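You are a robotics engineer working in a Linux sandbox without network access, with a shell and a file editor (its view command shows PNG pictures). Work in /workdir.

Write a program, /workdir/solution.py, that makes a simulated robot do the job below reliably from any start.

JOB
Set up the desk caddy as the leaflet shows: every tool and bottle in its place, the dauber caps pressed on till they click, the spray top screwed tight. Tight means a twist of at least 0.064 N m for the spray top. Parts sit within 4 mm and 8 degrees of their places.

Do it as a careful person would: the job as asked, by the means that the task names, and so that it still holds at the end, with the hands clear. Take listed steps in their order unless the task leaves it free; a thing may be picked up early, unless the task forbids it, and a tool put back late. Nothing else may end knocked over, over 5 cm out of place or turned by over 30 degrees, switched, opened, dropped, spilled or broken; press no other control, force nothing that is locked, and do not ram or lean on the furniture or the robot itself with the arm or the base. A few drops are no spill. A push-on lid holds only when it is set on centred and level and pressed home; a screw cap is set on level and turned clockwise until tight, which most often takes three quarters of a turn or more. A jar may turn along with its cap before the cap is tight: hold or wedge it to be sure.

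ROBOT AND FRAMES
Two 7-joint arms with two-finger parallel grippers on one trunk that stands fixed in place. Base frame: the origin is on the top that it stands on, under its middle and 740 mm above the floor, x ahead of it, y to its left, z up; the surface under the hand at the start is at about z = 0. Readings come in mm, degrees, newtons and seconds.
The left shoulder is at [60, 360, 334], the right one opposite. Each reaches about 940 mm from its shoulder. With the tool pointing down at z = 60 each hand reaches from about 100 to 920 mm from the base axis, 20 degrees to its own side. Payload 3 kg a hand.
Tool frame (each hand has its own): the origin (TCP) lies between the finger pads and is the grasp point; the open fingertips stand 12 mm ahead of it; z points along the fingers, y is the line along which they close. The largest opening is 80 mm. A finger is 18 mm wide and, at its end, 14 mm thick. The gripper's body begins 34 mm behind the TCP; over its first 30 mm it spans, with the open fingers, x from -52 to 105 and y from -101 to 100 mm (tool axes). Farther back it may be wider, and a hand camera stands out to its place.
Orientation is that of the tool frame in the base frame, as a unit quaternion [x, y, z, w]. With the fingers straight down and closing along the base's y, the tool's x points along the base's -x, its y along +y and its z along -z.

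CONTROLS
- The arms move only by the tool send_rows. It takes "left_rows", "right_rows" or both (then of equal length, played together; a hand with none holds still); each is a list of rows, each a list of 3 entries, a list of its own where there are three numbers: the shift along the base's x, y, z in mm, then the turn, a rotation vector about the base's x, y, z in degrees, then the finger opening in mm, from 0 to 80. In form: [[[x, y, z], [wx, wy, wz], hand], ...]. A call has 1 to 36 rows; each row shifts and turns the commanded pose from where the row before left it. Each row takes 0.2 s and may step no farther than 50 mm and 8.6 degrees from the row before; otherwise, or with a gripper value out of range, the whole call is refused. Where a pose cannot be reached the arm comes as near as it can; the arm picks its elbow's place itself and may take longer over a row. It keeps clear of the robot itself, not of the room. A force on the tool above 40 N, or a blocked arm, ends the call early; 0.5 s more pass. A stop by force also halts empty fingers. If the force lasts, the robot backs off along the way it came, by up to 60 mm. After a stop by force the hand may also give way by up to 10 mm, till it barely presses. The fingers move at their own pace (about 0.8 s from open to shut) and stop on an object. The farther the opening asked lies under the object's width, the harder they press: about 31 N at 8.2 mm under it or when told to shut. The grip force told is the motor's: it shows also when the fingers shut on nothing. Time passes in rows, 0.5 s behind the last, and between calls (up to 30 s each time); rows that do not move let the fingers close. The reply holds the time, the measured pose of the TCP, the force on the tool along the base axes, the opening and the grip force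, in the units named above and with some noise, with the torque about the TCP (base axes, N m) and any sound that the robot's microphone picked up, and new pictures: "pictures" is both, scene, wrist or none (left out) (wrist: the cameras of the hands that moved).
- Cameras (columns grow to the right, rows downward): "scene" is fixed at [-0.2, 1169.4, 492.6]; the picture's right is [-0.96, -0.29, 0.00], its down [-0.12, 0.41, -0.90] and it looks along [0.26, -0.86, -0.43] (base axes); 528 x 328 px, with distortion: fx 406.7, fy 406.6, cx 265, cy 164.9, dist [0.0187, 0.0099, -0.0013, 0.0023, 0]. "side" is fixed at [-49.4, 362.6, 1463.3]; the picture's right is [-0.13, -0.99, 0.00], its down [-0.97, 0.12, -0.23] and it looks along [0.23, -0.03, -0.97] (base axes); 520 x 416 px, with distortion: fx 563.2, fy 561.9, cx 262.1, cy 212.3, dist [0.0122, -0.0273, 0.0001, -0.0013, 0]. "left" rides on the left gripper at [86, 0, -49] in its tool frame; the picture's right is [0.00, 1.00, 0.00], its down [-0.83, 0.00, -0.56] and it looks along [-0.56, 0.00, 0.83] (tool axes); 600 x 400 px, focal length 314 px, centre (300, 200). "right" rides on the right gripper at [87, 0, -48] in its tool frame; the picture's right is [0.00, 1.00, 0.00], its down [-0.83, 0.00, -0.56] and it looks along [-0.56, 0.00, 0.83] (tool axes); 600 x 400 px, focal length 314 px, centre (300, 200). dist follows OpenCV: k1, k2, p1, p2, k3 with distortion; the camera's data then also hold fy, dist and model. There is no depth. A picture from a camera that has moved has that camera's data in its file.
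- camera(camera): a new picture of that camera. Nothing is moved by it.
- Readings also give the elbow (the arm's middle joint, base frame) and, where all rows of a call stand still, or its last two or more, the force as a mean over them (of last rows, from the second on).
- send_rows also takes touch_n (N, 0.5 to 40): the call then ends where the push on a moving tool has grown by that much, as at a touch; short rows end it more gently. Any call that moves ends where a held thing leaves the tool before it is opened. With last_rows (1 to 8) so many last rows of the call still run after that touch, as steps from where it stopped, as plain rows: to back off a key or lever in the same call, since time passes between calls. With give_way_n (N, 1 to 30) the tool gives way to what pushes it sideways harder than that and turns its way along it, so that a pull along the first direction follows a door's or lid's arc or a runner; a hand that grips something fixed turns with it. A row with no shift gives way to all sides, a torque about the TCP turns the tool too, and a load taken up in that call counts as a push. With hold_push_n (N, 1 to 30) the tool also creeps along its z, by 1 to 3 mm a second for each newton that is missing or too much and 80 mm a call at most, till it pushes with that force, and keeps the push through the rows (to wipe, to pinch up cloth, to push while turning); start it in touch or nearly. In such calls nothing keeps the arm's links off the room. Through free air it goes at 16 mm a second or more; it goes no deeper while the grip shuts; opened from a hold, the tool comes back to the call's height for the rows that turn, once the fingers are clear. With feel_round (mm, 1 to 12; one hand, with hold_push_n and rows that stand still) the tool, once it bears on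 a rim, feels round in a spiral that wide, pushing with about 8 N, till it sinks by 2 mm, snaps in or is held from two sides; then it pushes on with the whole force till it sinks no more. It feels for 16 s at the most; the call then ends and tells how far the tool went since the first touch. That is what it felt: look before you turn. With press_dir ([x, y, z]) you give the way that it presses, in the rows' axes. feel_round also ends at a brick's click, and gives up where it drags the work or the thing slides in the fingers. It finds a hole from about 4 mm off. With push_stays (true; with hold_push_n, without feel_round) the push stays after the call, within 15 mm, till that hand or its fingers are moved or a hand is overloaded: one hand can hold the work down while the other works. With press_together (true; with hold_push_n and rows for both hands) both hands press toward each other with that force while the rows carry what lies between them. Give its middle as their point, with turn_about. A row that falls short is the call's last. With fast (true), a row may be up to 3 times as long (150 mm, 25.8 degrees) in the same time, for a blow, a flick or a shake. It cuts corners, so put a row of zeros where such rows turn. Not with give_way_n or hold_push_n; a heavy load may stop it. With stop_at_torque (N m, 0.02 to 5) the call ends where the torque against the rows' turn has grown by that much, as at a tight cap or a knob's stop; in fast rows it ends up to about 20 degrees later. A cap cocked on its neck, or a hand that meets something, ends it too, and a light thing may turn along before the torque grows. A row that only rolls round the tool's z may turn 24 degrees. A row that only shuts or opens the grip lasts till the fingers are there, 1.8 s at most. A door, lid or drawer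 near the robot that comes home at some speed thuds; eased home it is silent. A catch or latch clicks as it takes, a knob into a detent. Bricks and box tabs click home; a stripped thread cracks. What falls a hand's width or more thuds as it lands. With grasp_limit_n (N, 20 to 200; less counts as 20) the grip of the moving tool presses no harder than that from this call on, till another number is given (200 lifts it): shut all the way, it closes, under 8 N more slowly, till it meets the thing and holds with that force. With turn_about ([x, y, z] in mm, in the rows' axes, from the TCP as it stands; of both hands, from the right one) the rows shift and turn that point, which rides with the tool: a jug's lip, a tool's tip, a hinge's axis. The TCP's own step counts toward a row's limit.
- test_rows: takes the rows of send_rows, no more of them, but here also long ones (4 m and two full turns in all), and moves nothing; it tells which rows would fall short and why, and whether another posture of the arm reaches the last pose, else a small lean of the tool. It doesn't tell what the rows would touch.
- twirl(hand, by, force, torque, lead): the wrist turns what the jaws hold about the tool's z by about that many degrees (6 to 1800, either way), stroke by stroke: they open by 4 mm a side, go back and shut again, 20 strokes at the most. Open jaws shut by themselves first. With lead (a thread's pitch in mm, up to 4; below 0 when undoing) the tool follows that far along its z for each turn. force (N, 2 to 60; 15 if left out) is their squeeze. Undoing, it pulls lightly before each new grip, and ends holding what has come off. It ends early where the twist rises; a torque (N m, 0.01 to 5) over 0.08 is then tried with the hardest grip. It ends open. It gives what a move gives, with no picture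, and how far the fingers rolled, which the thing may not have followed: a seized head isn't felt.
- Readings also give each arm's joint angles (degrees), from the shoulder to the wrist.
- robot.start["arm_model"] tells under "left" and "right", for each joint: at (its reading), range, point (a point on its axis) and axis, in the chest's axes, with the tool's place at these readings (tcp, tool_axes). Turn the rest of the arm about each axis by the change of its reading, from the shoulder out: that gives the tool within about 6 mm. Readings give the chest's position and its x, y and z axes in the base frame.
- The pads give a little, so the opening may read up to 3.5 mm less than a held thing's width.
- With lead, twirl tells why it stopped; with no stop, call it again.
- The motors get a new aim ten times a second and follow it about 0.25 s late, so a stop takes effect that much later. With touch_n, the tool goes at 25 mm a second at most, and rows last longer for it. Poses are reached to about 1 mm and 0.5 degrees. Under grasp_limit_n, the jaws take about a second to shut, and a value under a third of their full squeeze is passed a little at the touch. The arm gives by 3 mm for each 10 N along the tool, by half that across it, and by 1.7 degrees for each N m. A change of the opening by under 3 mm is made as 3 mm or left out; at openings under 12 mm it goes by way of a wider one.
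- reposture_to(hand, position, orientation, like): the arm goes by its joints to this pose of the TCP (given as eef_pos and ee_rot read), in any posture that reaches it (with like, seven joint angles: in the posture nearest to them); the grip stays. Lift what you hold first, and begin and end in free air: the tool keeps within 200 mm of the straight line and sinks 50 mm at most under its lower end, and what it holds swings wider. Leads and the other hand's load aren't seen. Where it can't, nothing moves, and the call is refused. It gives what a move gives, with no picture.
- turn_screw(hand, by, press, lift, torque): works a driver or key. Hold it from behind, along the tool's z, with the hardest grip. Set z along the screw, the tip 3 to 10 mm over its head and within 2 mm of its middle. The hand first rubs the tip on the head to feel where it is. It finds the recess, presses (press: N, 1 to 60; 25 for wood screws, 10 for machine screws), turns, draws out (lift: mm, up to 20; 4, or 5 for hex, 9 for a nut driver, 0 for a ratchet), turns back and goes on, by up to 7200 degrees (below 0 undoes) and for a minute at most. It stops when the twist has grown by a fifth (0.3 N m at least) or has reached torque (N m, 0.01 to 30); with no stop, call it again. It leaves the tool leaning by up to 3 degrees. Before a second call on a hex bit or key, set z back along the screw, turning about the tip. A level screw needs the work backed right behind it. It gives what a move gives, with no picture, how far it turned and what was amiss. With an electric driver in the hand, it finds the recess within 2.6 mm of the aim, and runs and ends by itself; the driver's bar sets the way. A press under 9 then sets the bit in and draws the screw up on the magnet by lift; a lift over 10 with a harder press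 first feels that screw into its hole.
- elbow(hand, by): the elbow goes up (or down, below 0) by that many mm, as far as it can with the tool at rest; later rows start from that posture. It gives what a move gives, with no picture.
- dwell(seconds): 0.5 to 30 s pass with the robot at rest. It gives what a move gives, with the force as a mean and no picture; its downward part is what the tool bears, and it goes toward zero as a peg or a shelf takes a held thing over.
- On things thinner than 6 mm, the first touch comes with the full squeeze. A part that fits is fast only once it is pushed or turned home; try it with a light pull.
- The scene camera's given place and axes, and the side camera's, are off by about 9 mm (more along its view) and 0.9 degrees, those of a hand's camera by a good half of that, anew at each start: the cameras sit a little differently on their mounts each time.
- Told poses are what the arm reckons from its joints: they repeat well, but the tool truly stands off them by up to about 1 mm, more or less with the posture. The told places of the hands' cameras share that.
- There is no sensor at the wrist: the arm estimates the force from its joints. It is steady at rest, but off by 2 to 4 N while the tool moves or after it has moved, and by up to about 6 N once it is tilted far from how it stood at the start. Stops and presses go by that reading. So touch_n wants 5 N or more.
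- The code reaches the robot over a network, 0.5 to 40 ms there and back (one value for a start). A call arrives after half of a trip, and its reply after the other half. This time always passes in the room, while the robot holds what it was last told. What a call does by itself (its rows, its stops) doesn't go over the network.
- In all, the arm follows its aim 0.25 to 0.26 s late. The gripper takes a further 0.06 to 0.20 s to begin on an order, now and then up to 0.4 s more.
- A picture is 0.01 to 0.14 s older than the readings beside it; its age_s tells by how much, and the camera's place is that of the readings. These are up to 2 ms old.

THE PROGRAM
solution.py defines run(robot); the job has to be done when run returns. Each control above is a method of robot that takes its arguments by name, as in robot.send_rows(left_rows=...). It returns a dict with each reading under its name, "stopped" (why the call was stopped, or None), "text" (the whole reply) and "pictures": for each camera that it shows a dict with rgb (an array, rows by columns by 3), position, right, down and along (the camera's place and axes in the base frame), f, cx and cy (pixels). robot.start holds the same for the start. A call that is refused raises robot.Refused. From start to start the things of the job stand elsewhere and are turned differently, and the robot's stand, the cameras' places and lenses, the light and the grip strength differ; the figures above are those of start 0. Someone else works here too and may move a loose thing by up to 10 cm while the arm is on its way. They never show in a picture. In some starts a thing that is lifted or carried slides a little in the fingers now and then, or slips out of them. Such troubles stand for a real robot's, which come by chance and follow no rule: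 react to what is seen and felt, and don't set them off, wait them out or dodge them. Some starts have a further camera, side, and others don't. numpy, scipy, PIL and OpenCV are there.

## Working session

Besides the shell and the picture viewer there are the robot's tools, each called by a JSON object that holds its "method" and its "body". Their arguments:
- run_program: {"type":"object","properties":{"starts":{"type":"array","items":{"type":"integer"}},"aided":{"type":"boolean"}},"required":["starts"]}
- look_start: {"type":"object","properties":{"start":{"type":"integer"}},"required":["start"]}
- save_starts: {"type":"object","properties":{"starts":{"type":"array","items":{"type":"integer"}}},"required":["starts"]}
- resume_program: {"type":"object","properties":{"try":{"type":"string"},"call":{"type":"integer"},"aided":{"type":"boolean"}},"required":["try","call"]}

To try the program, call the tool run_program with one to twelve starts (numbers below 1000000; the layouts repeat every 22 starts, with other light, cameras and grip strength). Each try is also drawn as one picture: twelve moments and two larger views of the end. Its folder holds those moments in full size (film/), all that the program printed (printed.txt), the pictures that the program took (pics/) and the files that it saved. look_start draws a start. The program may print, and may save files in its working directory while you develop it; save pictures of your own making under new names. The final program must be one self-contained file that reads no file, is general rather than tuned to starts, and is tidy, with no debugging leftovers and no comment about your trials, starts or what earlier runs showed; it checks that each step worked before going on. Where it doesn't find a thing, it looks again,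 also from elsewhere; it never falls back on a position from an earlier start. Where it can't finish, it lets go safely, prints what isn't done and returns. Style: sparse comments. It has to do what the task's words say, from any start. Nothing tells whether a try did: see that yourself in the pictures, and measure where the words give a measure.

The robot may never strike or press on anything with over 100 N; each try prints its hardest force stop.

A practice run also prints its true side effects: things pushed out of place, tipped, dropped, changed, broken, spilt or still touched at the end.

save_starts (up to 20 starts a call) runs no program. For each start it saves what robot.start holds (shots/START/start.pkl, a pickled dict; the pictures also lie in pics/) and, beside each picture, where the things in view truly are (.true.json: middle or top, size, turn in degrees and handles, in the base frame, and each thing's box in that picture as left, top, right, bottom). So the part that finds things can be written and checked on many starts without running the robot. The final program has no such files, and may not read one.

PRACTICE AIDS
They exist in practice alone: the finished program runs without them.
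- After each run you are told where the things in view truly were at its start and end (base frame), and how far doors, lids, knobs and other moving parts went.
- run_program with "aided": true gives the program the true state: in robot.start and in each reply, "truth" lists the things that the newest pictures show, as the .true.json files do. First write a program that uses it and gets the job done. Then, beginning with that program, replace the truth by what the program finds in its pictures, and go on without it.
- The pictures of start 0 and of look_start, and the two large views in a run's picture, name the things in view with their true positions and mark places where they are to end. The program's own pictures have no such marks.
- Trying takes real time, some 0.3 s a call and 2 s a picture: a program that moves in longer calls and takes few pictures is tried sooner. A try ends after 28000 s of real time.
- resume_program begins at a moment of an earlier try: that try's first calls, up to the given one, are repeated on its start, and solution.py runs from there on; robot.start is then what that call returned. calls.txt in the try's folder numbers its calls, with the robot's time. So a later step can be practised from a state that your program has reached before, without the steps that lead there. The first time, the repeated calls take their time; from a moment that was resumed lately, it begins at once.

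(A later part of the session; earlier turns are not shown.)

```bash
cd /workdir && cat src/20_shapes.py
```

```text
# ---------------------------------------------------------------- shapes

# mean, then the lower triangle of the spread, of (log red/green, log blue/green, log brightness) over the table's
COLOURS = {
    "table": (0.00, 0.00, -0.03, 0.026, 0.008, 0.019, 0.018, 0.038, 0.148),
    "blue": (0.02, 0.16, 0.44, 0.023, 0.001, 0.022, 0.036, 0.020, 0.140),
    "shade": (-0.02, 0.19, -0.21, 0.057, -0.016, 0.022, 0.282, -0.048, 0.250),
    "wood": (.4, -.2, .2, .08, 0, .08, 0, 0, .3),
    "white": (0.19, 0.07, 0.50, 0.040, -0.017, 0.065, 0.050, 0.080, 0.223),
    "black": (0.16, 0.05, -1.03, 0.090, 0.019, 0.052, -0.048, 0.043, 0.405),
    "teal": (-0.53, 0.06, -0.54, 0.250, 0.001, 0.032, 0.173, 0.100, 0.187),
    "pink": (0.66, 0.22, -0.18, 0.085, 0.033, 0.030, -0.002, 0.111, 0.191),
    "navy": (0.06, 0.72, -1.08, 0.124, 0.056, 0.220, 0.232, -0.147, 0.225),
    "lilac": (0.32, 0.36, -0.06, 0.047, 0.062, 0.059, -0.054, -0.249, 0.335),
    "slate": (0.16, 0.30, -0.33, 0.058, 0.011, 0.024, 0.009, 0.055, 0.141),
    "red": (0.54, 0.09, 0.08, 0.237, 0.018, 0.025, -0.183, 0.105, 0.203),
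    "pale": (0.25, 0.04, -0.05, 0.042, 0.004, 0.025, 0.064, 0.093, 0.208),
    "rose": (0.23, 0.05, 0.05, 0.168, 0.044, 0.026, 0.130, 0.098, 0.214),
    "steel": (0.19, 0.01, 0.04, 0.075, 0.008, 0.055, 0.148, 0.188, 0.284),
    "cream": (0.25, -0.17, 0.42, 0.056, -0.039, 0.038, -0.024, 0.017, 0.160),
    "mint": (-0.21, -0.05, 0.12, 0.085, 0.022, 0.026, 0.065, 0.109, 0.156),
    "denim": (0.08, 0.27, -0.16, 0.046, -0.023, 0.047, -0.005, 0.039, 0.188),
    "card": (0.24, 0.01, 0.32, 0.058, -0.074, 0.053, -0.046, 0.053, 0.183),
    "frost": (0.14, 0.08, 0.10, 0.035, 0.020, 0.020, 0.105, 0.044, 0.128),
    "tan": (.25, -.05, -.4, .06, 0, .06, 0, 0, .4),
    "mirror": (.05, 0, -.1, .06, 0, .04, 0, 0, .3),
    "hair": (.15, .1, -1.2, .1, 0, .1, 0, 0, .4),
    "chrome": (.17, .03, 0, .08, 0, .06, 0, 0, .4),
    "ivory": (.2, 0, .5, .05, 0, .05, 0, 0, .25),
    "glaze": (.15, .05, 0, .05, 0, .05, 0, 0, .25),
    "bore": (.15, .05, -.5, .06, 0, .05, 0, 0, .4),
    "paper": (.22, .03, .3, .06, 0, .06, 0, 0, .3),
}
COLOUR = {name: k for k, name in enumerate(COLOURS)}
RAGGED = [COLOUR[name] for name in ("red", "hair")]


def spread_along(counts):
    """Owner of each of sum(counts) samples, and its share of the way along that owner."""
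    owner = np.repeat(np.arange(len(counts)), counts)
    return owner, (np.arange(len(owner)) - np.repeat(np.cumsum(counts) - counts, counts) + 0.5) / counts[owner]


class Part:
    """A solid swept along its z from rows of (half width, height, colour from there on); round if it has no depth."""

    def __init__(self, rows, depth=None, corner=0.3, at=Pose(), hollow=False):
        self.half, self.z = np.array([row[:2] for row in rows], float).T
        self.depth, self.at, self.hollow = depth, at, hollow
        if not hollow:
            rows = [(0, rows[0][1], rows[0][2]), *rows, (0, rows[-1][1], rows[-1][2])]
        else:
            rows = [(0, rows[0][1], rows[0][2]), *rows, (rows[-1][0] + 0.2, *rows[-1][1:])]
        half, z = np.array([row[:2] for row in rows], float).T[..., None]
        if depth is None:
            a = np.radians(np.arange(0, 360, 9))
            x, y, facing = half * np.cos(a), half * np.sin(a), a + np.radians(4.5)
        else:
            arc = np.linspace(0, 90, 6) if corner > 1 else np.array([45.0])
            a = np.radians(np.concatenate([arc + quarter for quarter in (0, 90, 180, 270)]))
            side = np.repeat([(1, 1), (-1, 1), (-1, -1), (1, -1)], len(arc), 0).T
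            r = np.minimum(half, corner if corner > 1 else 0)
            x, y = side[0] * (half - r) + r * np.cos(a), side[1] * (depth - r) + r * np.sin(a)
            facing = a + (np.roll(a, -1) - a) % (2 * np.pi) / 2
        corners = np.dstack([x, y, z + 0 * x])
        out = np.c_[np.cos(facing), np.sin(facing), 0 * facing]
        rise, flare = np.diff(z, axis=0), (np.diff(corners, axis=0) * out).sum(2)
        flare = np.where(rise == 0, np.diff(half, axis=0), flare)
        normals = unit(out * rise[..., None] - UP * flare[..., None]) * (-1 if hollow else 1)
        self.corners, self.normals = at(corners), normals @ at.R.T
        self.colours = np.array([COLOUR[row[2]] for row in rows[:-1]])[:, None] + np.zeros(len(facing), int)

    def placed(self, pose):
        part = copy.copy(self)
        part.at, part.corners, part.normals = pose @ self.at, pose(self.corners), self.normals @ pose.R.T
        return part

    def holds(self, points, margin=0.0):
        x, y, z = np.moveaxis(self.at.inv()(points), -1, 0)
        half = np.interp(z, self.z, self.half) + margin
        across = np.hypot(x, y) < half if self.depth is None else (abs(x) < half) & (abs(y) < self.depth + margin)
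        return across & (z > self.z[0] - margin) & (z < self.z[-1] + margin + 1.1 * self.hollow)

    def faces(self, step):
        """Points over the surface, with normals, colours and the area that each stands for."""
        after = np.roll(self.corners, -1, 1)
        a, b, c, d = (v.reshape(-1, 3) for v in (self.corners[:-1], after[:-1], self.corners[1:], after[1:]))
        wide = np.maximum(1, np.ceil(np.maximum(norm(b - a), norm(d - c)) / step)).astype(int)
        tall = np.maximum(1, np.ceil(np.maximum(norm(c - a), norm(d - b)) / step)).astype(int)
        quad, u = spread_along(wide)
        low, high = (a[quad] + u[:, None] * (b - a)[quad]), (c[quad] + u[:, None] * (d - c)[quad])
        strip, v = spread_along(tall[quad])
        quad = quad[strip]
        area = norm(np.cross(d - a, c - b)) / (2 * wide * tall)
        return (low[strip] + v[:, None] * (high - low)[strip], self.normals.reshape(-1, 3)[quad],
                self.colours.ravel()[quad], area[quad])

    def edges(self, step, rng):
        """Points along the mesh's edges, with their direction and the normals and colours on both sides."""
        V, N, C = self.corners, self.normals, self.colours
        middle = (V[:-1] + V[1:] + np.roll(V[:-1] + V[1:], -1, 1)) / 4
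        rings = V[1:-1], np.roll(V, -1, 1)[1:-1], N[:-1], N[1:], middle[1:] - middle[:-1]
        seams = V[:-1], V[1:], np.roll(N, 1, 1), N, middle - np.roll(middle, 1, 1)
        a, b, n1, n2, across = (np.vstack([p.reshape(-1, 3), q.reshape(-1, 3)]) for p, q in zip(rings, seams))
        c1, c2 = np.r_[C[:-1].ravel(), C.ravel()], np.r_[C[1:].ravel(), C.ravel()]
        bulging = ((n2 - n1) * across).sum(1) > 1e-6
        k, share = spread_along((norm(b - a) / step + rng.random(len(a))).astype(int) * (bulging | (c1 != c2)))
        return a[k] + share[:, None] * (b - a)[k], unit(b - a)[k], n1[k], n2[k], c1[k], c2[k], bulging[k]


def hole(x, y, rows, **shape):
    return Part(rows, at=Pose((x, y, 0)), hollow=True, **shape)


def block(half_x, half_y, low, high, colour, x=0.0, y=0.0, **shape):
    return Part([(half_x, low, colour), (half_x, high, colour)], half_y, at=Pose((x, y, 0)), **shape)


class Shape:
    """A thing's form and colours. rests: the tilts about its x at which it can stand or lie."""

    def __init__(self, *parts, rests=(0,), order=0):
        rng = np.random.default_rng(0)
        self.parts, self.rests, self.order = parts, rests, order
        self.corners = np.vstack([part.corners.reshape(-1, 3) for part in parts])
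        self.size = np.ptp(self.corners, axis=0)
        self.height = self.corners[:, 2].max()
        self.centre = UP * self.height / 2
        self.reach = norm(self.corners - self.centre).max()
        P, N, C, area = (np.concatenate(v) for v in zip(*(part.faces(1.6) for part in parts)))
        bare = ~self.holds(P + 0.3 * N) & self.holds(P - 0.3 * N, 0.2)
        self.points = P[bare]
        k = rng.choice(len(P), 400, p=area * bare / (area * bare).sum())
        self.skin = P[k], N[k], C[k]
        step = np.clip(self.reach / 40, 1.5, 5)
        edges = [np.concatenate(v) for v in zip(*(part.edges(step, rng) for part in parts))]
        P, _, n1, n2, c1, c2, bulging = edges
        out = unit(n1 + n2)
        bare = ~self.holds(P + 0.6 * out) & self.holds(P - 0.6 * out, 0.3)
        self.edges = [v[bare & ~np.isin(c1, RAGGED) & ~np.isin(c2, RAGGED)] for v in edges]
        halo = P + out * np.clip(self.reach / 15, 3, 8)
        share = bare * bulging * ~self.holds(halo, 2) * (0.3 + norm(n1 - n2))
        k = rng.choice(len(P), 400, p=share / share.sum())
        self.halo = halo[k], n1[k], n2[k], c1[k]

    def holds(self, points, margin=0.0):
        solid = np.any([part.holds(points, margin) for part in self.parts if not part.hollow], 0)
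        return solid & ~np.any([part.holds(points, -margin) for part in self.parts if part.hollow], 0)

    def resting(self, tilt, floor=0.0):
        """Its pose at that tilt on a level floor, with its centre over the origin."""
        R = rx(tilt)
        return Pose((*-(R @ self.centre)[:2], floor - (self.corners @ R[2]).min()), R)


def dauber_shape(body):
    return Shape(Part([(15, 0, "glaze"), (17, 2, "glaze"), (17, 8, body), (17, 53.6, "glaze"), (17, 57, body),
                       (17, 63, body), (13.2, 65, body), (13.2, 71.5, body), (12, 72, "slate"), (11.5, 74, "slate"),
                       (8.4, 78, "slate")]), rests=(0, 90))


def rod(start, end, radius, colour):
    along = np.subtract(end, start)
    return Part([(radius, 0, colour), (radius, norm(along), colour)], at=Pose(start, aligned(UP, unit(along))))


def well(x, y, radius):
    return hole(x, y, [(radius, FLOOR, "shade"), (radius, 29, "blue")])


def slot(x, y, half_x, half_y):
    return hole(x, y, [(half_x, FLOOR, "shade"), (half_x, 29, "blue")], depth=half_y)


# The leaflet's plan of the caddy: x runs towards the bottles, y to the back.
FLOOR = 6.0
WELLS = {"black dauber": (16, 42, 17.9), "teal dauber": (66, 42, 17.9), "pink dauber": (116, 42, 17.9),
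         "spritz bottle": (16, -40, 17.9), "mister": (66, -40, 11.9), "scrubber": (116, -40, 16.4),
         "dome brush": (-108, -43, 20), "cup": (-91, 36, 30)}
SLOTS = {"divider": (-20, 0, 1.7, 55.4), "ruler": (-52, -60, 11.4, 1.8), "creaser": (-52, -24, 9.3, 2.8)}
CUP_HOLES = {"glue pen": (7.55, -13.05, 6.4), "detail brush": (-15.05, 0, 5.6), "mop brush": (7.55, 13.05, 7.1)}
HANDLE = [(-28, 0, 67), (-43, 0, 67), (-49, 0, 61), (-49, 0, 44), (-43, 0, 38), (-28, 0, 37)]

SHAPES = {
    "caddy": Shape(block(145.9, 77.9, 0, 29.7, "blue", corner=8),
                   *(well(*w) for w in WELLS.values()), *(slot(*s) for s in SLOTS.values()), order=1),
    "leaflet": Shape(Part([(210, 0, "paper"), (210, 300, "paper")], 1), rests=(-30,), order=1),
    "pedestal": Shape(Part([(72, 0, "white"), (70, 100, "white"), (60, 145, "white"), (62, 400, "white")]),
                      block(80, 94, 0, 22, "white", -75), block(75, 72, 0, 100, "white", -75)),
    "mast": Shape(Part([(52, 0, "black"), (52, 50, "black"), (40, 50, "black"), (40, 90, "black")]),
                  block(60, 36, 90, 112, "black", -5), rod((-20, 0, 100), (-190, 0, 800), 24, "black")),
    "holder": Shape(block(68.5, 19.5, 0, 20, "wood", corner=4), order=2),
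    "rack": Shape(*(block(108, 5, 0, 14, "wood", y=y) for y in (-45, 45)),
                  *(block(5, 45, 0, 6, "wood", x=x) for x in (-93, 93)),
                  *(block(2, 6, 14, 20, "wood", x + dx, y) for x in (-88, 0, 90) for dx in (-12, 12) for y in (-45, 45)),
                  order=2),
    "divider": Shape(Part([(54.8, 0, "card"), (54.8, 25, "card"), (69, 25, "card"), (72, 27, "card"), (72, 70, "card"),
                           (69, 77, "card"), (62, 80, "card")], 1.5), rests=(0, 90), order=2),
    "black dauber": dauber_shape("black"),
    "teal dauber": dauber_shape("teal"),
    "pink dauber": dauber_shape("pink"),
    "cap": Shape(Part([(16, 0, "frost"), (16.1, 17.6, "white"), (14.2, 19, "white")]), rests=(0, 90)),
    "spritz bottle": Shape(Part([(14.8, 0, "navy"), (16.8, 2, "navy"), (16.8, 54, "navy"), (15.2, 60.8, "navy"),
                                 (7.2, 67, "navy"), (7.1, 78.7, "navy")]), rests=(0, 90)),
    "mister": Shape(Part([(9.3, 0, "glaze"), (11, 2, "glaze"), (11, 8, "lilac"), (11, 56, "glaze"), (11, 61, "lilac"),
                          (11, 79, "lilac"), (8.3, 82, "lilac")]), rests=(0, 90)),
    "scrubber": Shape(Part([(13.8, 0, "pale"), (15.6, 2, "pale"), (15.6, 43, "red"), (17, 52, "red"), (15, 59, "red"),
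                            (8, 62, "red")]), rests=(0, 90)),
    "spray top": Shape(Part([(11.2, 0, "black"), (11.2, 14.6, "black"), (9.5, 16, "black"), (7.3, 16, "black"),
                             (6.7, 33, "black"), (5.5, 34, "black")]), rests=(105, 0)),
    "dome brush": Shape(Part([(17.8, 0, "tan"), (18, 23, "mirror"), (22.3, 23, "mirror"), (26.1, 29, "mirror"),
                              (25.3, 40, "steel"), (22.8, 46, "steel"), (17, 52, "steel"), (9, 56, "steel"),
                              (2, 57, "steel")]), rests=(0, 72)),
    "cup": Shape(Part([(26, 0, "rose"), (28.5, 3, "rose"), (29.3, 7.5, "glaze"), (29.4, 26.7, "rose"),
                       (28.7, 70, "rose"), (27.5, 78.3, "rose")]),
                 hole(0, 0, [(25.7, 70, "white"), (25.8, 70, "rose"), (25.8, 78.2, "rose")]),
                 *(hole(x, y, [(r, 12, "bore"), (r, 70, "white")]) for x, y, r in CUP_HOLES.values()),
                 *(rod(a, b, 3.6, "rose") for a, b in zip(HANDLE, HANDLE[1:])), rests=(0, 90, -90), order=1),
    "glue pen": Shape(Part([(3, 0, "mint"), (5.6, 3, "mint"), (5.6, 86, "white"), (5.6, 120, "white"),
                            (4, 122, "white")]), rests=(90,)),
    "detail brush": Shape(Part([(3, 0, "denim"), (4.8, 3, "denim"), (4.6, 110, "chrome"), (3.5, 130, "hair"),
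                                (1, 145, "hair")]), rests=(90,)),
    "mop brush": Shape(Part([(4, 0, "black"), (6, 3, "black"), (6, 112.7, "chrome"), (6.5, 130, "hair"), (11.5, 150, "hair"),
                             (8, 164, "hair")]), rests=(90,)),
    "ruler": Shape(Part([(9, 0, "cream"), (11, 2, "cream"), (11, 148, "cream"), (9, 150, "cream")], 1.5),
                   rests=(90,), order=2),
    "creaser": Shape(Part([(7, 0, "ivory"), (9, 2, "ivory"), (9, 100, "ivory"), (6, 116, "ivory"), (1, 130, "ivory")], 2.5),
                     rests=(90,), order=2),
}

# How things lie on their stands before the job.
STANDS = {
    "rack": {name: Pose((x, -65, z), rx(-90)) for name, x, z in (
        ("mop brush", 91, 20), ("ruler", 46, 15.5), ("glue pen", 1, 19.5), ("creaser", -42, 16.5),
        ("detail brush", -87, 19.5))},
    "holder": {"divider": Pose((0, 0, 4))},
}
LOADED = {stand: Shape(*SHAPES[stand].parts, *(part.placed(pose) for name, pose in load.items()
                                               for part in SHAPES[name].parts), order=1)
          for stand, load in STANDS.items()}
```

```bash
cd /workdir && cat src/30_vision.py
```

```text
# ---------------------------------------------------------------- vision

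TABLE_RGB = np.array([111.0, 136.0, 120.0])
LEVELS = 40
BLIND = LEVELS ** 3
DICE = np.random.default_rng(1)


def tints(rgb):
    level = np.log((rgb + 8) / (TABLE_RGB + 8))
    return np.stack([level[..., 0] - level[..., 1], level[..., 2] - level[..., 1], level.mean(-1)], -1)


def colour_table():
    """For each quantised colour, how much more it looks like each of COLOURS than like the table or anything."""
    steps = 400 * ((np.arange(LEVELS) + 0.5) / LEVELS) ** 2
    seen = tints(np.stack(np.meshgrid(steps, steps, steps, indexing="ij"), -1).reshape(-1, 3))
    like = []
    for model in COLOURS.values():
        spread = np.zeros((3, 3))
        spread[np.tril_indices(3)] = model[3:]
        off = np.linalg.solve(spread, (seen - model[:3]).T)
        like.append((1 + (off ** 2).sum(0) / 8) ** -5.5 / np.linalg.det(spread))
    like = np.array(like).T
    odds = like / (like + like[:, :1] * (np.arange(len(COLOURS)) > 0) + 12)
    odds[:, 0] = like[:, 0] / (like.sum(1) + 12)
    return np.vstack([odds, 0 * odds[:1]]).astype(np.float32)


LIKENESS = colour_table()


class Camera:
    def __init__(self):
        self.error, self.table = Pose(), TABLE_RGB

    def balance(self, rgb):
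        pixels = cv2.resize(rgb, None, fx=0.2, fy=0.2, interpolation=cv2.INTER_AREA).reshape(-1, 3).astype(float)
        tint, table = tints(pixels), self.table
        for within in (0.14, 0.07, 0.05):
            green = (norm(tint[:, :2] - tints(table)[:2]) < within) & (abs(tint[:, 2]) < 0.9)
            if green.mean() < 0.04:
                break
            table = np.percentile(pixels[green], 60, axis=0)
        else:
            self.table = table
        return rgb * (TABLE_RGB / self.table).astype(np.float32)


class View:
    def __init__(self, picture, camera, screens=()):
        rgb, self.camera = np.ascontiguousarray(picture["rgb"]), camera
        self.f, self.middle = picture["f"], np.array([picture["cx"], picture["cy"]]) - 0.5
        if "dist" in picture:
            K = np.array([[self.f, 0, self.middle[0]], [0, picture["fy"], self.middle[1]], [0, 0, 1]])
            rgb = cv2.undistort(rgb, K, np.asarray(picture["dist"], float))
        axes = np.array([picture["right"], picture["down"], picture["along"]], float).T
        self.told = Pose(picture["position"], Rotation.from_matrix(axes).as_matrix())
        self.rgb = rgb
        level = np.sqrt(cv2.GaussianBlur(camera.balance(rgb), (0, 0), 0.7) / 400)
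        self.code = (np.minimum(level * LEVELS, LEVELS - 1).astype(int) @ [LEVELS ** 2, LEVELS, 1]).astype(np.uint16)
        self.code[[0, -1]] = self.code[:, [0, -1]] = BLIND
        for points in screens:
            uv, depth = self.project(points)
            outline = cv2.convexHull(uv[depth > 5].astype(np.int32))
            cv2.fillConvexPoly(self.code, outline, BLIND)
            cv2.polylines(self.code, [outline], True, BLIND, 9)

    @property
    def pose(self):
        return self.told @ self.camera.error

    def flatten(self, local):
        depth = local[..., 2]
        return local[..., :2] * (self.f / np.maximum(depth, 1e-3))[..., None] + self.middle, depth

    def project(self, points):
        return self.flatten(self.pose.inv()(points))

    def codes(self, uv):
        rows, columns = self.code.shape
        return self.code[np.clip(uv[..., 1] + 0.5, 0, rows - 1).astype(int),
                         np.clip(uv[..., 0] + 0.5, 0, columns - 1).astype(int)]


def match(shape, p, R, views, count=160):
    """How well poses fit the pictures: the right colours within the outline, and not around it."""
    P, N, C = (v[:count] for v in shape.skin)
    H, n1, n2, tint = (v[:count] for v in shape.halo)
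    total, weight = np.zeros(len(p)), np.zeros(len(p))
    for view in views:
        camera = view.pose
        uv, depth = view.project(p + R @ shape.centre)
        slack = shape.reach * view.f / np.maximum(depth, 1)
        k = np.flatnonzero((depth > 10) & (abs(uv - view.middle) < view.middle + slack[:, None]).all(1))
        axes = (R[k].transpose(0, 2, 1) @ camera.R).astype(np.float32)
        origin = ((p[k] - camera.p) @ camera.R).astype(np.float32)[:, None]
        eye = np.einsum("nji,nj->ni", R[k], camera.p - p[k])
        far = norm(eye - shape.centre)[:, None]

        def share(points, colours, heed):
            code = view.codes(view.flatten(points.astype(np.float32) @ axes + origin)[0])
            shown = heed * (code != BLIND)
            return (LIKENESS[code, colours] * shown).sum(1) / (shown.sum(1) + 1e-6), shown.sum(1) / (heed.sum(1) + 1e-6)

        inside, shown = share(P, C, np.maximum(eye @ N.T - (N * P).sum(1), 0) / far)
        around, _ = share(H, tint, (eye @ n1.T - (n1 * H).sum(1) + 3) * (eye @ n2.T - (n2 * H).sum(1) + 3) < 0.06 * far ** 2)
        heed = shown ** 2 * (300 / np.maximum(far[:, 0], 150))
        total[k] += heed * (inside - 0.6 * around)
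        weight[k] += heed
    return total / (weight + 0.1)


def shake(pose, frame, x):
    """Copies of a pose, each shifted and turned by a row of x in the axes of frame."""
    turns = frame.R @ rotmat(x[:, 3:]) @ frame.R.T
    return frame.p + x[:, :3] @ frame.R.T + turns @ (pose.p - frame.p), turns @ pose.R


def polish(shape, pose, views, sigma, frame=None, rounds=5, count=120):
    frame = frame or Pose(pose(shape.centre))
    best, sigma = np.zeros(6), np.asarray(sigma, float)
    for level in 0.62 ** np.arange(rounds):
        x = best + level * sigma * DICE.normal(size=(count, 6)) * (np.arange(count) > 0)[:, None]
        score = match(shape, *shake(pose, frame, x), views)
        score -= 0.004 * ((x / np.maximum(sigma, 1e-6)) ** 2).sum(1)
        best = x[np.argsort(-score)[:3 if level > 0.3 else 8]].mean(0)
    p, R = shake(pose, frame, best[None])
    return Pose(p[0], R[0]), match(shape, p, R, views, 400)[0]


def search(shape, views, low, high, rests, keep=3):
    """The best places for a shape within a rectangle, as (score, pose); rests are poses over the origin."""
    step = float(np.clip(np.sort(shape.size)[1] / 5, 3, 14))
    grid = np.mgrid[low[0]:high[0]:step, low[1]:high[1]:step, 0:1].reshape(3, -1).T
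    P, _, C = shape.skin
    found = []
    for rest in rests:
        anchor = P[norm(P - shape.centre).argmin()] if not shape.holds(shape.centre) else shape.centre
        alike = LIKENESS[:, np.flatnonzero(np.bincount(C) > 20)].max(1)
        codes = np.array([view.codes(view.project(grid + rest(anchor) * UP)[0]) for view in views])
        evidence = alike[codes].sum(0) / ((codes != BLIND).sum(0) + 0.3)
        cells = np.argsort(-evidence)[:1500]
        cells = grid[cells[evidence[cells] > 0.3]]
        span = norm((rest(shape.corners) - rest(anchor))[:, :2]).max()
        turning = shape.order > 0 or 1 < rest.tilt() < 179
        yaws = np.arange(0, 360, np.clip(np.degrees(2 * step / span), 5, 30)) if turning else np.zeros(1)
        R = np.tile(rz(yaws), (len(cells), 1, 1))
        p = np.repeat(cells, len(yaws), 0) + R @ (rest.p - rest(anchor) * (1, 1, 0))
        R = R @ rest.R
        for count, left in ((14, 1500), (50, 300), (160, 300)):
            if len(p) > left or count == 160:
                score = np.concatenate([match(shape, p[i:i + 8000], R[i:i + 8000], views, count)
                                        for i in range(0, max(len(p), 1), 8000)])
                k = np.argsort(-score)[:left]
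                p, R = p[k], R[k]
        sigma = (step, step, 0, 0, 0, np.degrees(1.5 * step / span) * turning)
        for _ in range(keep):
            if len(p):
                pose, score = polish(shape, Pose(p[0], R[0]), views, sigma, rounds=4, count=60)
                found.append((score, pose))
                other = norm(p + R @ shape.centre - pose(shape.centre)) > 0.6 * np.sort(shape.size)[1] + 5
                other |= turning & ((R * pose.R).sum((1, 2)) < 1.5)
                other[0] = False
                p, R = p[other], R[other]
    return sorted(found, key=lambda f: -f[0])


def outline(shape, pose, view, hidden=None):
    """The edges of a shape that a view shows: points, their outward image normals, and the colours on both sides."""
    P, T, n1, n2, c1, c2, bulging = shape.edges
    ray = unit(pose.inv()(view.pose.p) - P)
    f1, f2 = (n1 * ray).sum(1), (n2 * ray).sum(1)
    limb = bulging & (f1 * f2 < 0)
    crease = (np.minimum(f1, f2) > 0.15) & ((c1 != c2) | ((n1 * n2).sum(1) < 0.6))
    k = np.flatnonzero((limb | crease) & (abs((T * ray).sum(1)) < 0.97))
    path = P[k, None] + ray[k, None] * np.geomspace(1.5, 2 * shape.reach, 14)[:, None]
    k = k[~shape.holds(path, -0.25).any(1)]
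    if hidden:
        k = k[~hidden(pose(P[k]), view.pose.p)]
    P, T, ray, n1, n2, limb = P[k], T[k], ray[k], n1[k], n2[k], limb[k]
    across = unit(np.cross(T, ray))
    away = np.where(limb[:, None], n1 + n2, (n2 - n1) * np.where(bulging[k], 1, -1)[:, None])
    flat = norm(away) < 1e-3
    away[flat] = UP
    across *= np.where((across * away).sum(1) < 0, -1, 1)[:, None]
    first = ~limb | (f1[k] > 0)
    inner = np.where(first, c1[k], c2[k])
    outer = np.where(limb, np.where(first, c2[k], c1[k]), c2[k])
    outer[limb & (outer != COLOUR["shade"])] = -1
    uv = view.project(pose(P))[0]
    along = unit(view.project(pose(P + 0.1 * T))[0] - uv)
    normal = along[:, ::-1] * (-1, 1)
    normal *= np.sign(((view.project(pose(P + 0.1 * across))[0] - uv) * normal).sum(1))[:, None]
    shown = (view.codes(uv + 4 * normal) != BLIND) & (view.codes(uv - 4 * normal) != BLIND)
    return pose(P)[shown], normal[shown], inner[shown], outer[shown]


def find_edges(view, uv, normal, inner, outer, reach):
    """Offset along each normal to the likeliest edge within reach pixels, and its clarity."""
    s = np.arange(-np.ceil(reach) - 3, np.ceil(reach) + 3.1, 0.5)
    line = uv[:, None] + s[:, None] * normal[:, None]
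    profile = 0
    for side in (-1.2, 0, 1.2):
        at = (line + side * normal[:, None, ::-1] * (-1, 1)).astype(np.float32)
        profile = profile + cv2.remap(view.rgb, at[..., 0], at[..., 1], cv2.INTER_LINEAR).astype(np.float32) / 3
    profile = ndimage.gaussian_filter1d(profile, 1.2, axis=1)
    slope = profile[:, 7:-5] - profile[:, 5:-7]
    slope = norm(slope - 0.6 * slope.mean(2, keepdims=True)) / np.sqrt(profile[:, 6:-6].mean(2) + 30)
    code = view.codes(line)
    own = LIKENESS[code, inner[:, None]]
    beyond = np.where((outer >= 0)[:, None], LIKENESS[code, outer[:, None]], 1 - own)
    clarity = slope / (slope + 0.6) * (0.3 + 0.7 * own[:, 1:-11]) * (0.3 + 0.7 * beyond[:, 11:-1])
    s = s[6:-6]
    peak = np.zeros_like(slope, bool)
    peak[:, 1:-1] = (slope[:, 1:-1] >= slope[:, :-2]) & (slope[:, 1:-1] > slope[:, 2:]) & (slope[:, 1:-1] > 0.2)
    k = np.clip((peak * clarity * np.exp(-0.7 * (s / reach) ** 2)).argmax(1), 1, len(s) - 2)
    i = np.arange(len(k))
    before, top, after = slope[i, k - 1], slope[i, k], slope[i, k + 1]
    return s[k] + 0.25 * (before - after) / np.minimum(before - 2 * top + after, -1e-6), (peak * clarity)[i, k]


def fit(shape, pose, views, sigma, frame=None, hidden=None, slack=2.5, cameras=()):
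    """Pose that lays the shape's edges on those in the pictures, and the share of them that it finds there.

    sigma: how far it may be off, along and about the axes of frame; slack: the first error allowed for, in mm.
    The mounting errors of the given cameras are fitted along with it."""
    frame = frame or Pose(pose(shape.centre))
    local = frame.inv() @ pose
    prior = 1 / np.maximum(np.r_[sigma, np.tile([4, 4, 10, 0.5, 0.5, 0.5], len(cameras))], 1e-4) ** 2
    x = np.concatenate([np.zeros(6), *([*c.error.p, *rotvec(c.error.R)] for c in cameras)])
    support = 0.0
    for level in np.geomspace(slack, 0.4, 3 + int(slack > 1.6) + int(slack > 5)):
        A, b, w, reaches = [], [], [], []
        for view in views:
            P, normal, inner, outer = outline(shape, pose, view, hidden)
            if len(P) < 6:
                continue
            uv, depth = view.project(P)
            reach = max(2.0, level * view.f / np.median(depth) + 1)
            offset, clarity = find_edges(view, uv, normal, inner, outer, reach)
            g = np.c_[normal * view.f, -(normal * (uv - view.middle)).sum(1)] / depth[:, None]
            pull = g @ view.pose.R.T @ frame.R
            rows = [pull, np.radians(np.cross((P - frame.p) @ frame.R - x[:3], pull))]
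            for camera in cameras:
                rows += [v * (camera is view.camera) for v in (-g, -np.radians(np.cross(view.pose.inv()(P), g)))]
            A.append(np.hstack(rows))
            b.append(offset)
            w.append(clarity)
            reaches.append(np.full(len(P), reach))
        if not A:
            break
        A, b, w, reaches = (np.concatenate(v) for v in (A, b, w, reaches))
        step = np.zeros(len(x))
        for share in (0.8, 0.5, 0.35, 0.3, 0.3):
            heed = 0.6 * w / (1 + ((b - A @ step) / (share * reaches)) ** 2) ** 2
            step = np.linalg.solve(A.T @ (heed[:, None] * A) + np.diag(prior), A.T @ (heed * b) - prior * x)
        x += step
        pose = frame.nudged(x) @ local
        for k, camera in enumerate(cameras):
            camera.error = Pose().nudged(x[6 + 6 * k:])
        support = np.mean((abs(b - A @ step) < 1.2) & (w > 0.08))
    return pose, support
```

```bash
cd /workdir && cat dev/v.py dev/lg.py dev/build.py dev/rec.py dev/t_search.py dev/fitcol.py dev/exp_survey.py dev/hl.py; ls runs shots | head -80
```

```text
import sys,glob,time; sys.path.insert(0,'/workdir/dev')
from lg import *
for _f in sorted(glob.glob('/workdir/src/[123]*.py')): exec(compile(open(_f).read(),_f,'exec'))
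def tpose(r,h): return Pose(r[h+'_eef_pos'],Rotation.from_quat(r[h+'_ee_rot']).as_matrix())
def fing(r,h):
    T=tpose(r,h);w=r[h+'_width']/2
    return [T([(x*a,s*(w+y),z) for x in(-1,1) for a,y,z in((9,0,12),(9,14,12),(9,0,-6),(11,20,-6),(12,4,-30),(13,34,-34))]) for s in(-1,1)]
def views_of(L,cams=None):
    cams=cams or {h:Camera() for h in HANDS}
    V=[]
    for i,h,r in shots(L):
        v=View(r['pictures'][h],cams[h],fing(r,h) if h+'_width' in r else ());v.i,v.h,v.r=i,h,r;V.append(v)
    return V,cams
def draw(v,items,scale=2,box=None):
    im=cv2.resize(v.rgb[...,::-1],None,fx=scale,fy=scale,interpolation=cv2.INTER_CUBIC);U=[]
    for s,p in items:
        P,n,_,_=outline(s,p,v);uv=(v.project(P)[0]+.5)*scale;U.append(uv)
        for a in uv.astype(int): im[max(a[1],0):a[1]+1+(scale>3),max(a[0],0):a[0]+1+(scale>3)]=(0,255,255)
    if box:
        U=np.vstack(U)
        if len(U)<3: return None
        c=(U.min(0)+U.max(0))/2;im=cv2.getRectSubPix(im,(box,box),(float(int(c[0]))+.5,float(int(c[1]))+.5))
    return im
import os
def calibrated(run,redo=False):
    L=load(run);V,cams=views_of(L);f=run+'/cal.pkl';s=SHAPES['caddy']
    if os.path.exists(f) and not redo:
        d=pickle.load(open(f,'rb'))
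        for h in HANDS: cams[h].error=Pose(*d[h])
        p=Pose(*d['caddy'])
    else:
        t=L[0]['truth'][0];p=flat_pose(*t['centre'][:2],0,t['yaw'])
        for sl in(10,3,1.5): p,sup=fit(s,p,V,(10,10,.2,.05,.05,5),slack=sl,cameras=list(cams.values()))
        pickle.dump({'caddy':(p.p,p.R),**{h:(cams[h].error.p,cams[h].error.R) for h in HANDS}},open(f,'wb'))
    V,cams=views_of(L,cams)
    return L,V,cams,p
NAMES={'desk caddy':'caddy','spotted cup':'cup','caddy divider':'divider','pocket ruler':'ruler','paper creaser':'creaser','mini mister':'mister','stamp scrubber':'scrubber','dauber cap':'cap'}
def truth_poses(r):
    out={}
    for t in r.get('truth') or []:
        n=NAMES.get(t['name'],t['name'])
        if n not in SHAPES: continue
        R=rz(t['yaw'])@rx(-t['tilt']);out[n]=Pose(np.array(t['centre'])-R@SHAPES[n].centre,R)
        if t['tilt']==0 and t['foot_top_z'][0]==0: out[n].p[2]=0
    return out
import pickle,cv2,numpy as np,glob,sys
sys.path.insert(0,'/workdir/dev')
from mosaic import mosaic
np.set_printoptions(suppress=True,precision=2,linewidth=170)
def load(run):
    L=pickle.load(open(f'{run}/log.pkl','rb'))
    for r in L:
        for p in (r.get('pictures') or {}).values(): p['rgb']=cv2.imdecode(p['rgb'],1)
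    return L
def shots(L):
    return [(i,h,r) for i,r in enumerate(L) for h in (r.get('pictures') or {}) if i and h in('left','right')]
SURV=sorted(glob.glob('/workdir/runs/00[89]_start*'))
"""build.py final | dev [extra files...] | only file1 file2 ..."""
import sys,glob
mode=sys.argv[1];extra=sys.argv[2:]
parts=sorted(glob.glob('/workdir/src/*.py')) if mode!='only' else []
parts+=extra
if mode!='final': parts.append('/workdir/dev/rec.py')
open('/workdir/solution.py','w').write('\n\n'.join(open(p).read().strip('\n')+'\n' for p in parts))


import pickle as _pickle, traceback as _tb
class _Rec:
    def __init__(s,robot):
        s.r=robot; s.start=robot.start; s.Refused=robot.Refused; s.log=[s.strip(robot.start)]
    def strip(s,r):
        r=dict(r); r['pictures']={c:{**p,'rgb':cv2.imencode('.png',p['rgb'],[cv2.IMWRITE_PNG_COMPRESSION,1])[1]} for c,p in (r.get('pictures') or {}).items()}; return r
    def __getattr__(s,n):
        f=getattr(s.r,n)
        def g(**k):
            try: r=f(**k)
            except s.Refused as e:
                s.log.append({'call':(n,k),'refused':str(e)}); raise
            s.log.append({**s.strip(r),'call':(n,k)}); return r
        return g
_run=run
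LOG=None
def run(robot):
    global LOG
    np.set_printoptions(suppress=True,precision=2,linewidth=170)
    robot=_Rec(robot); LOG=robot.log
    try: _run(robot)
    finally: _pickle.dump(robot.log,open('log.pkl','wb'))
import sys; sys.path.insert(0,'/workdir/dev')
from v import *
names=sys.argv[2:] or [n for n in SHAPES if n!='caddy']
runs=SURV if sys.argv[1]=='all' else [SURV[int(i)] for i in sys.argv[1].split(',')]
res={}
for run in runs:
    L,V,cams,p=calibrated(run);T=truth_poses(L[0]);V=[v for v in V if v.pose.p[2]>370];out={'caddy':p}
    for n in names:
        s=SHAPES[n];t0=time.time()
        fl={'divider':4,'ruler':14,'creaser':14,'glue pen':14,'detail brush':14,'mop brush':8.5}.get(n,0)
        F=search(s,V,(-20,p.p[1]-620),(720,p.p[1]+480),[s.resting(s.rests[0],fl)],keep=5 if n=='cap' else 3)
        if n=='leaflet': F.sort(key=lambda f:-f[0]+abs(f[1].p[1]-p.p[1])/1000)
        q,sup=fit(s,F[0][1],V,(4,4,1,.5,.5,4),slack=3)
        out[n]=q
        if n=='cap':
            for k in(1,2): out['cap%d'%k]=fit(s,F[k][1],V,(4,4,1,.5,.5,4),slack=3)[0]
        c=q(s.centre)
        if n=='cap' and n in T: c=min((out[k](s.centre) for k in('cap','cap1','cap2')),key=lambda c:norm(c-T[n](s.centre)))
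        e=norm(c-T[n](s.centre)) if n in T else -1
        other=[f[0] for f in F[3 if n=='cap' else 1:] if norm(f[1](s.centre)-q(s.centre))>30]+[0]
        res.setdefault(n,[]).append((e,F[2 if n=='cap' else 0][0],other[0],sup,time.time()-t0))
    if len(sys.argv)==2: pickle.dump({n:(q.p,q.R) for n,q in out.items()},open(run+'/found.pkl','wb'))
for n,r in res.items():
    r=np.array(r);print('%-14s'%n,'err',' '.join('%.1f'%a for a in r[:,0]),'| sc',' '.join('%.0f/%.0f'%(100*a,100*b) for a,b in r[:,1:3]),'| sup %.2f t %.1f'%(r[:,3].min(),r[:,4].mean()))
import sys,re; sys.path.insert(0,'/workdir/dev')
from v import *
def gather(v,items,acc,n=400):
    bal=cv2.GaussianBlur(v.camera.balance(v.rgb),(0,0),.7)
    for name,(s,p) in items.items():
        P,N,C=(a[:n] for a in s.skin);e=p.inv()(v.pose.p);ray=unit(e-P)
        ok=(ray*N).sum(1)>.35
        path=P[:,None]+ray[:,None]*np.geomspace(1.5,200,24)[:,None];ok&=~s.holds(path,0).any(1)
        W=p(path)
        for n2,(s2,p2) in items.items():
            if n2!=name and n2 not in('leaflet',) and norm(p2.p-p.p)<150+s2.reach*2: ok&=~s2.holds(p2.inv()(W),.5).any(1)
        uv,d=v.project(p(P));ok&=(v.codes(uv)!=BLIND)&(d>30)
        px=bal[(uv[ok,1]+.5).astype(int),(uv[ok,0]+.5).astype(int)]
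        for c in np.unique(C[ok]): acc.setdefault(c,[]).append(tints(px[C[ok]==c]))
    t=tints(bal[::12,::12].reshape(-1,3))[v.code[::12,::12].ravel()!=BLIND]
    acc.setdefault(0,[]).append(t[(norm(t[:,:2])<.11)&(t[:,2]>-1.3)])
def robust(X):
    m=np.median(X,0);S=np.cov(X.T)
    for _ in range(30):
        d=((X-m)@np.linalg.inv(S)*(X-m)).sum(1);w=7/(4+d);m=w@X/w.sum();S=(w[:,None]*(X-m)).T@(X-m)/len(X)
    return m,S
def write(acc):
    src=open('/workdir/src/20_shapes.py').read();names=list(COLOURS)
    for c,l in sorted(acc.items()):
        X=np.vstack(l)
        if len(X)<100: continue
        m,S=robust(X[::max(1,len(X)//20000)]);S=S*1.3+np.diag([.015,.015,.05])**2
        v=np.r_[m,np.linalg.cholesky(S)[np.tril_indices(3)]]
        t=', '.join(('%.2f'%a if i<3 else '%.3f'%a) for i,a in enumerate(v));print(names[c],len(X),t)
        src=re.sub(r'    "%s": \([^\n]*\),\n'%names[c],'    "%s": (%s),\n'%(names[c],t),src,1)
    open('/workdir/src/20_shapes.py','w').write(src)
if __name__=='__main__':
    acc={}
    for run in SURV:
        L,V,cams,p=calibrated(run);T=truth_poses(L[0]);T['caddy']=p
        if os.path.exists(run+'/found.pkl'): T={n:Pose(*a) for n,a in pickle.load(open(run+'/found.pkl','rb')).items()}
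        items={n:(SHAPES[n.rstrip('123')],q) for n,q in T.items()}
        for v in V: gather(v,items,acc)
    write(acc)
def run(robot):
    S=robot.start
    ch={h:Chain(S['arm_model'][h],np.array([0,0,334.])) for h in HANDS}
    st={'r':S}
    def cur(h): return Pose(st['r'][h+'_eef_pos'],Rotation.from_quat(st['r'][h+'_ee_rot']).as_matrix())
    def rows(h,T,hold=0,**k):
        a=cur(h);n=steps_between(a,T)
        st['r']=robot.send_rows(**{h+'_rows':[[((T.p-a.p)/n).tolist(),(rotvec(T.R@a.R.T)/n).tolist(),80]]*n+[[[0,0,0],[0,0,0],80]]*hold},**k)
    def hop(h,T):
        q,ok=ch[h].postures(T.p[None],T.R[None]);q=q[0];ok=ok[0]&(ch[h].slack(q)>4)
        if not ok.any(): print('no ik',h,T.p);return False
        q=q[ok.argmax()]
        t0=st['r']['clock'];q0=np.array(st['r'][h+'_joint angles'])
        try: st['r']=robot.reposture_to(hand=h,position=T.p.tolist(),orientation=Rotation.from_matrix(T.R).as_quat().tolist(),like=q.tolist())
        except robot.Refused as e: print('refused',h,T.p,q,e);return False

        return True
    def shot(h): rows(h,cur(h),2,pictures='wrist')
    def view(C,yaw,lean):
        R=tool_axes(yaw,lean);return Pose(np.array(C)-R@[86,0,-49],R)
    cad=[t for t in S['truth'] if t['name']=='desk caddy'][0];cx,cy,_=cad['centre']
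    for h in HANDS: rows(h,cur(h).at_height(380))
    park={'left':Pose([200,760,380],tool_axes(70)),'right':Pose([200,-760,380],tool_axes(-70))}
    for h in HANDS: hop(h,park[h])
    ys=cy+np.array([-570,-380,-190,0,190,380,570])
    for h in HANDS:
        sg=1 if h=='left' else -1
        Y=sorted([y for y in ys if (y>cy-10 if h=='left' else y<cy+10)],key=lambda y:-sg*y)
        for x,y in [(440,y) for y in Y]+[(200,y) for y in Y[::-1]]:
            for yaw in (0,-sg*35,sg*35,-sg*70):
                if hop(h,view([x,y,420],yaw,34)): shot(h);break
        b=heading(np.array([cx,cy])-ch[h].shoulder[:2])
        for yaw,lean in ((b-50,34),(b+50,34),(b,5),(b,20)):
            R=tool_axes(yaw,lean);T=view(np.array([cx,cy,30])-250*R@[-.563,0,.8265],yaw,lean)
            if hop(h,T.at_height(330)): rows(h,T,3,pictures='wrist');rows(h,T.at_height(330))
        if h==('left' if cy>100 else 'right'):
            if hop(h,Pose([500,cy-55,330],tool_axes(0,-15))): rows(h,Pose([500,cy-55,230],tool_axes(0,-15)),2,pictures='wrist');rows(h,cur(h).at_height(330))
        hop(h,park[h])
class X:
    """quick helpers for experiments"""
    def __init__(s,robot):
        s.rb=robot;s.r=robot.start;s.w={h:min(80,robot.start[h+'_width']) for h in HANDS}
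        s.ch={h:Chain(MODEL[h],np.array([0,0,334.])) for h in HANDS}
    def cur(s,h): return Pose(s.r[h+'_eef_pos'],Rotation.from_quat(s.r[h+'_ee_rot']).as_matrix())
    def call(s,n,**k):
        r=getattr(s.rb,n)(**k)
        if 'clock' in r: s.r=r
        return r
    def say(s,h,tag=''):
        r=s.r;ex={k:v for k,v in r.items() if k not in BASEKEYS and 'allow a turn' not in k and 'mean force' not in k and 'stop' not in k[:5]}
        print(tag,'t%.0f'%r['clock'],np.array(r[h+'_eef_pos']),'F',np.array(r[h+'_contact_force']),'T',np.array(r[h+'_wrist_torque']),'w',r[h+'_width'],r[h+'_finger_force'],(r['stopped'] or '')[:95],ex or '')
    def go(s,h,T,w=None,rest=0,mm=30,deg=8,**k):
        if w is not None: s.w[h]=w
        a=s.cur(h);n=steps_between(a,T,mm,deg)
        return s.call('send_rows',**{h+'_rows':[[((T.p-a.p)/n).tolist(),(rotvec(T.R@a.R.T)/n).tolist(),s.w[h]]]*n+[[[0,0,0],[0,0,0],s.w[h]]]*rest},**k)
    def grip(s,h,w,n=1,**k):
        s.w[h]=w;return s.call('send_rows',**{h+'_rows':[[[0,0,0],[0,0,0],w]]*n},**k)
    def hop(s,h,T,sw=None):
        q,ok=s.ch[h].postures(T.p[None],T.R[None]);q=q[0];ok=ok[0]&(s.ch[h].slack(q)>4)
        if not ok.any(): print('no ik',h,T.p)
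        q=q[ok.argmax() if sw is None else sw]
        return s.call('reposture_to',hand=h,position=T.p.tolist(),orientation=Rotation.from_matrix(T.R).as_quat().tolist(),like=q.tolist())
    def shot(s,h): return s.grip(h,s.w[h],2,pictures='wrist')
def camview(at,yaw,lean,dist):
    R=tool_axes(yaw,lean);return Pose(np.array(at)-dist*R@[-.563,0,.8265]-R@[86,0,-49],R)
MODEL={"left": {"at": [-14.37, -20.58, 1.84, 152.27, 0.97, 48.3, -13.46], "range": [[-164.0, 164.0], [-99.0, 99.0], [-164.0, 164.0], [6.0, 174.0], [-164.0, 164.0], [-33.0, 179.0], [-209.0, 119.0]], "point": [[60.0, 360.0, 0.0], [60.0, 360.0, 0.0], [-47.6, 332.4, 295.9], [27.8, 349.0, 324.9], [360.7, 426.0, 131.0], [360.7, 426.0, 131.0], [446.4, 446.1, 24.0]], "axis": [[0.0, 0.0, -1.0], [-0.2483, 0.9687, 0.0], [0.3405, 0.0873, -0.9362], [-0.219, 0.9757, 0.0113], [-0.7269, -0.1708, 0.6651], [-0.23, 0.9732, -0.0013], [-0.0005, 0.0013, 1.0]], "slides": [False, False, False, False, False, False, False], "tcp": [446.4, 445.9, -76.0], "tool_axes": [[-1.0, 0.0029, -0.0005], [0.0029, 1.0, -0.0013], [0.0005, -0.0013, -1.0]]}, "right": {"at": [22.99, 14.99, 4.14, 109.59, -1.21, 55.47, 27.74], "range": [[-164.0, 164.0], [-99.0, 99.0], [-164.0, 164.0], [6.0, 174.0], [-164.0, 164.0], [-33.0, 179.0], [-209.0, 119.0]], "point": [[60.0, -360.0, 0.0], [60.0, -360.0, 0.0], [135.2, -328.1, 305.3], [206.1, -291.5, 284.0], [528.3, -124.3, 134.2], [528.3, -124.3, 134.2], [606.2, -83.3, 27.2]], "axis": [[0.0, 0.0, 1.0], [-0.3906, 0.9206, 0.0], [0.2381, 0.101, 0.966], [-0.4538, 0.8909, 0.0187], [0.7291, 0.3833, -0.5669], [-0.4645, 0.8856, 0.0013], [-0.0007, 0.0011, -1.0]], "slides": [False, False, False, False, False, False, False], "tcp": [606.1, -83.1, -72.8], "tool_axes": [[-1.0, 0.0011, 0.0007], [0.0011, 1.0, 0.0011], [-0.0007,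 0.0011, -1.0]]}}
BASEKEYS={'left_wrist_torque', 'right_width', 'right_finger_force', 'left_finger_force', 'left_joint angles', 'clock', 'pictures', 'right_elbow', 'right_wrist_torque', 'left_eef_pos', 'chest position', 'right_contact_force', 'truth', 'right_eef_pos', 'left_elbow', 'stopped', 'right_joint angles', 'text', 'left_ee_rot', 'left_contact_force', 'arm_model', 'left_width', 'taken', 'chest axes', 'right_ee_rot'}
def tru(x,name): return [t for t in x.r['truth'] if t['name']==name][0]
def ts(x,name):
    t=tru(x,name);print('   truth',name,t['centre'],t['yaw'],t['tilt'],t['foot_top_z'])

class PP(X):
    def pick(x,h,T,w=60,lim=200,hop=True,up=200):
        if hop: x.go(h,x.cur(h).at_height(330));x.hop(h,T.at_height(330))
        x.go(h,T.raised(60),w=w);x.go(h,T,mm=15,rest=1,pictures='wrist',touch_n=10)
        x.grip(h,0,grasp_limit_n=lim);x.say(h,'grip');x.go(h,T.raised(30),mm=10);x.go(h,T.at_height(up),pictures='wrist');x.say(h,'up')
    def put(x,h,T,depth,w=50,up=200,over=3):
        x.go(h,T.at_height(up));x.go(h,T.raised(depth+8),rest=2,pictures='wrist');x.go(h,T.raised(-over),mm=5,touch_n=10);x.say(h,'put')
        x.grip(h,w);x.go(h,T.at_height(up),pictures='wrist')
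runs:
002_start1
004_start0
005_start0
006_start2
007_start2
008_start46
009_start44
009_start45
009_start48
009_start50
009_start52
009_start54
009_start56
009_start57
009_start60
009_start63
009_start65
010_start56
011_start56
012_start56
013_start56
014_start56
015_start56
016_start56
017_start56
018_start56
019_start56
020_start56
021_start56
022_start56
023_start56
024_start100
024_start12
024_start122
024_start144
024_start166
024_start34
024_start56
024_start78
025_start78
026_start56
027_start46

shots:
0
1
10
11
12
13
14
15
16
17
18
19
2
20
21
22
23
24
25
26
27
28
29
3
30
31
32
33
34
35
36
37
38
39
4
```

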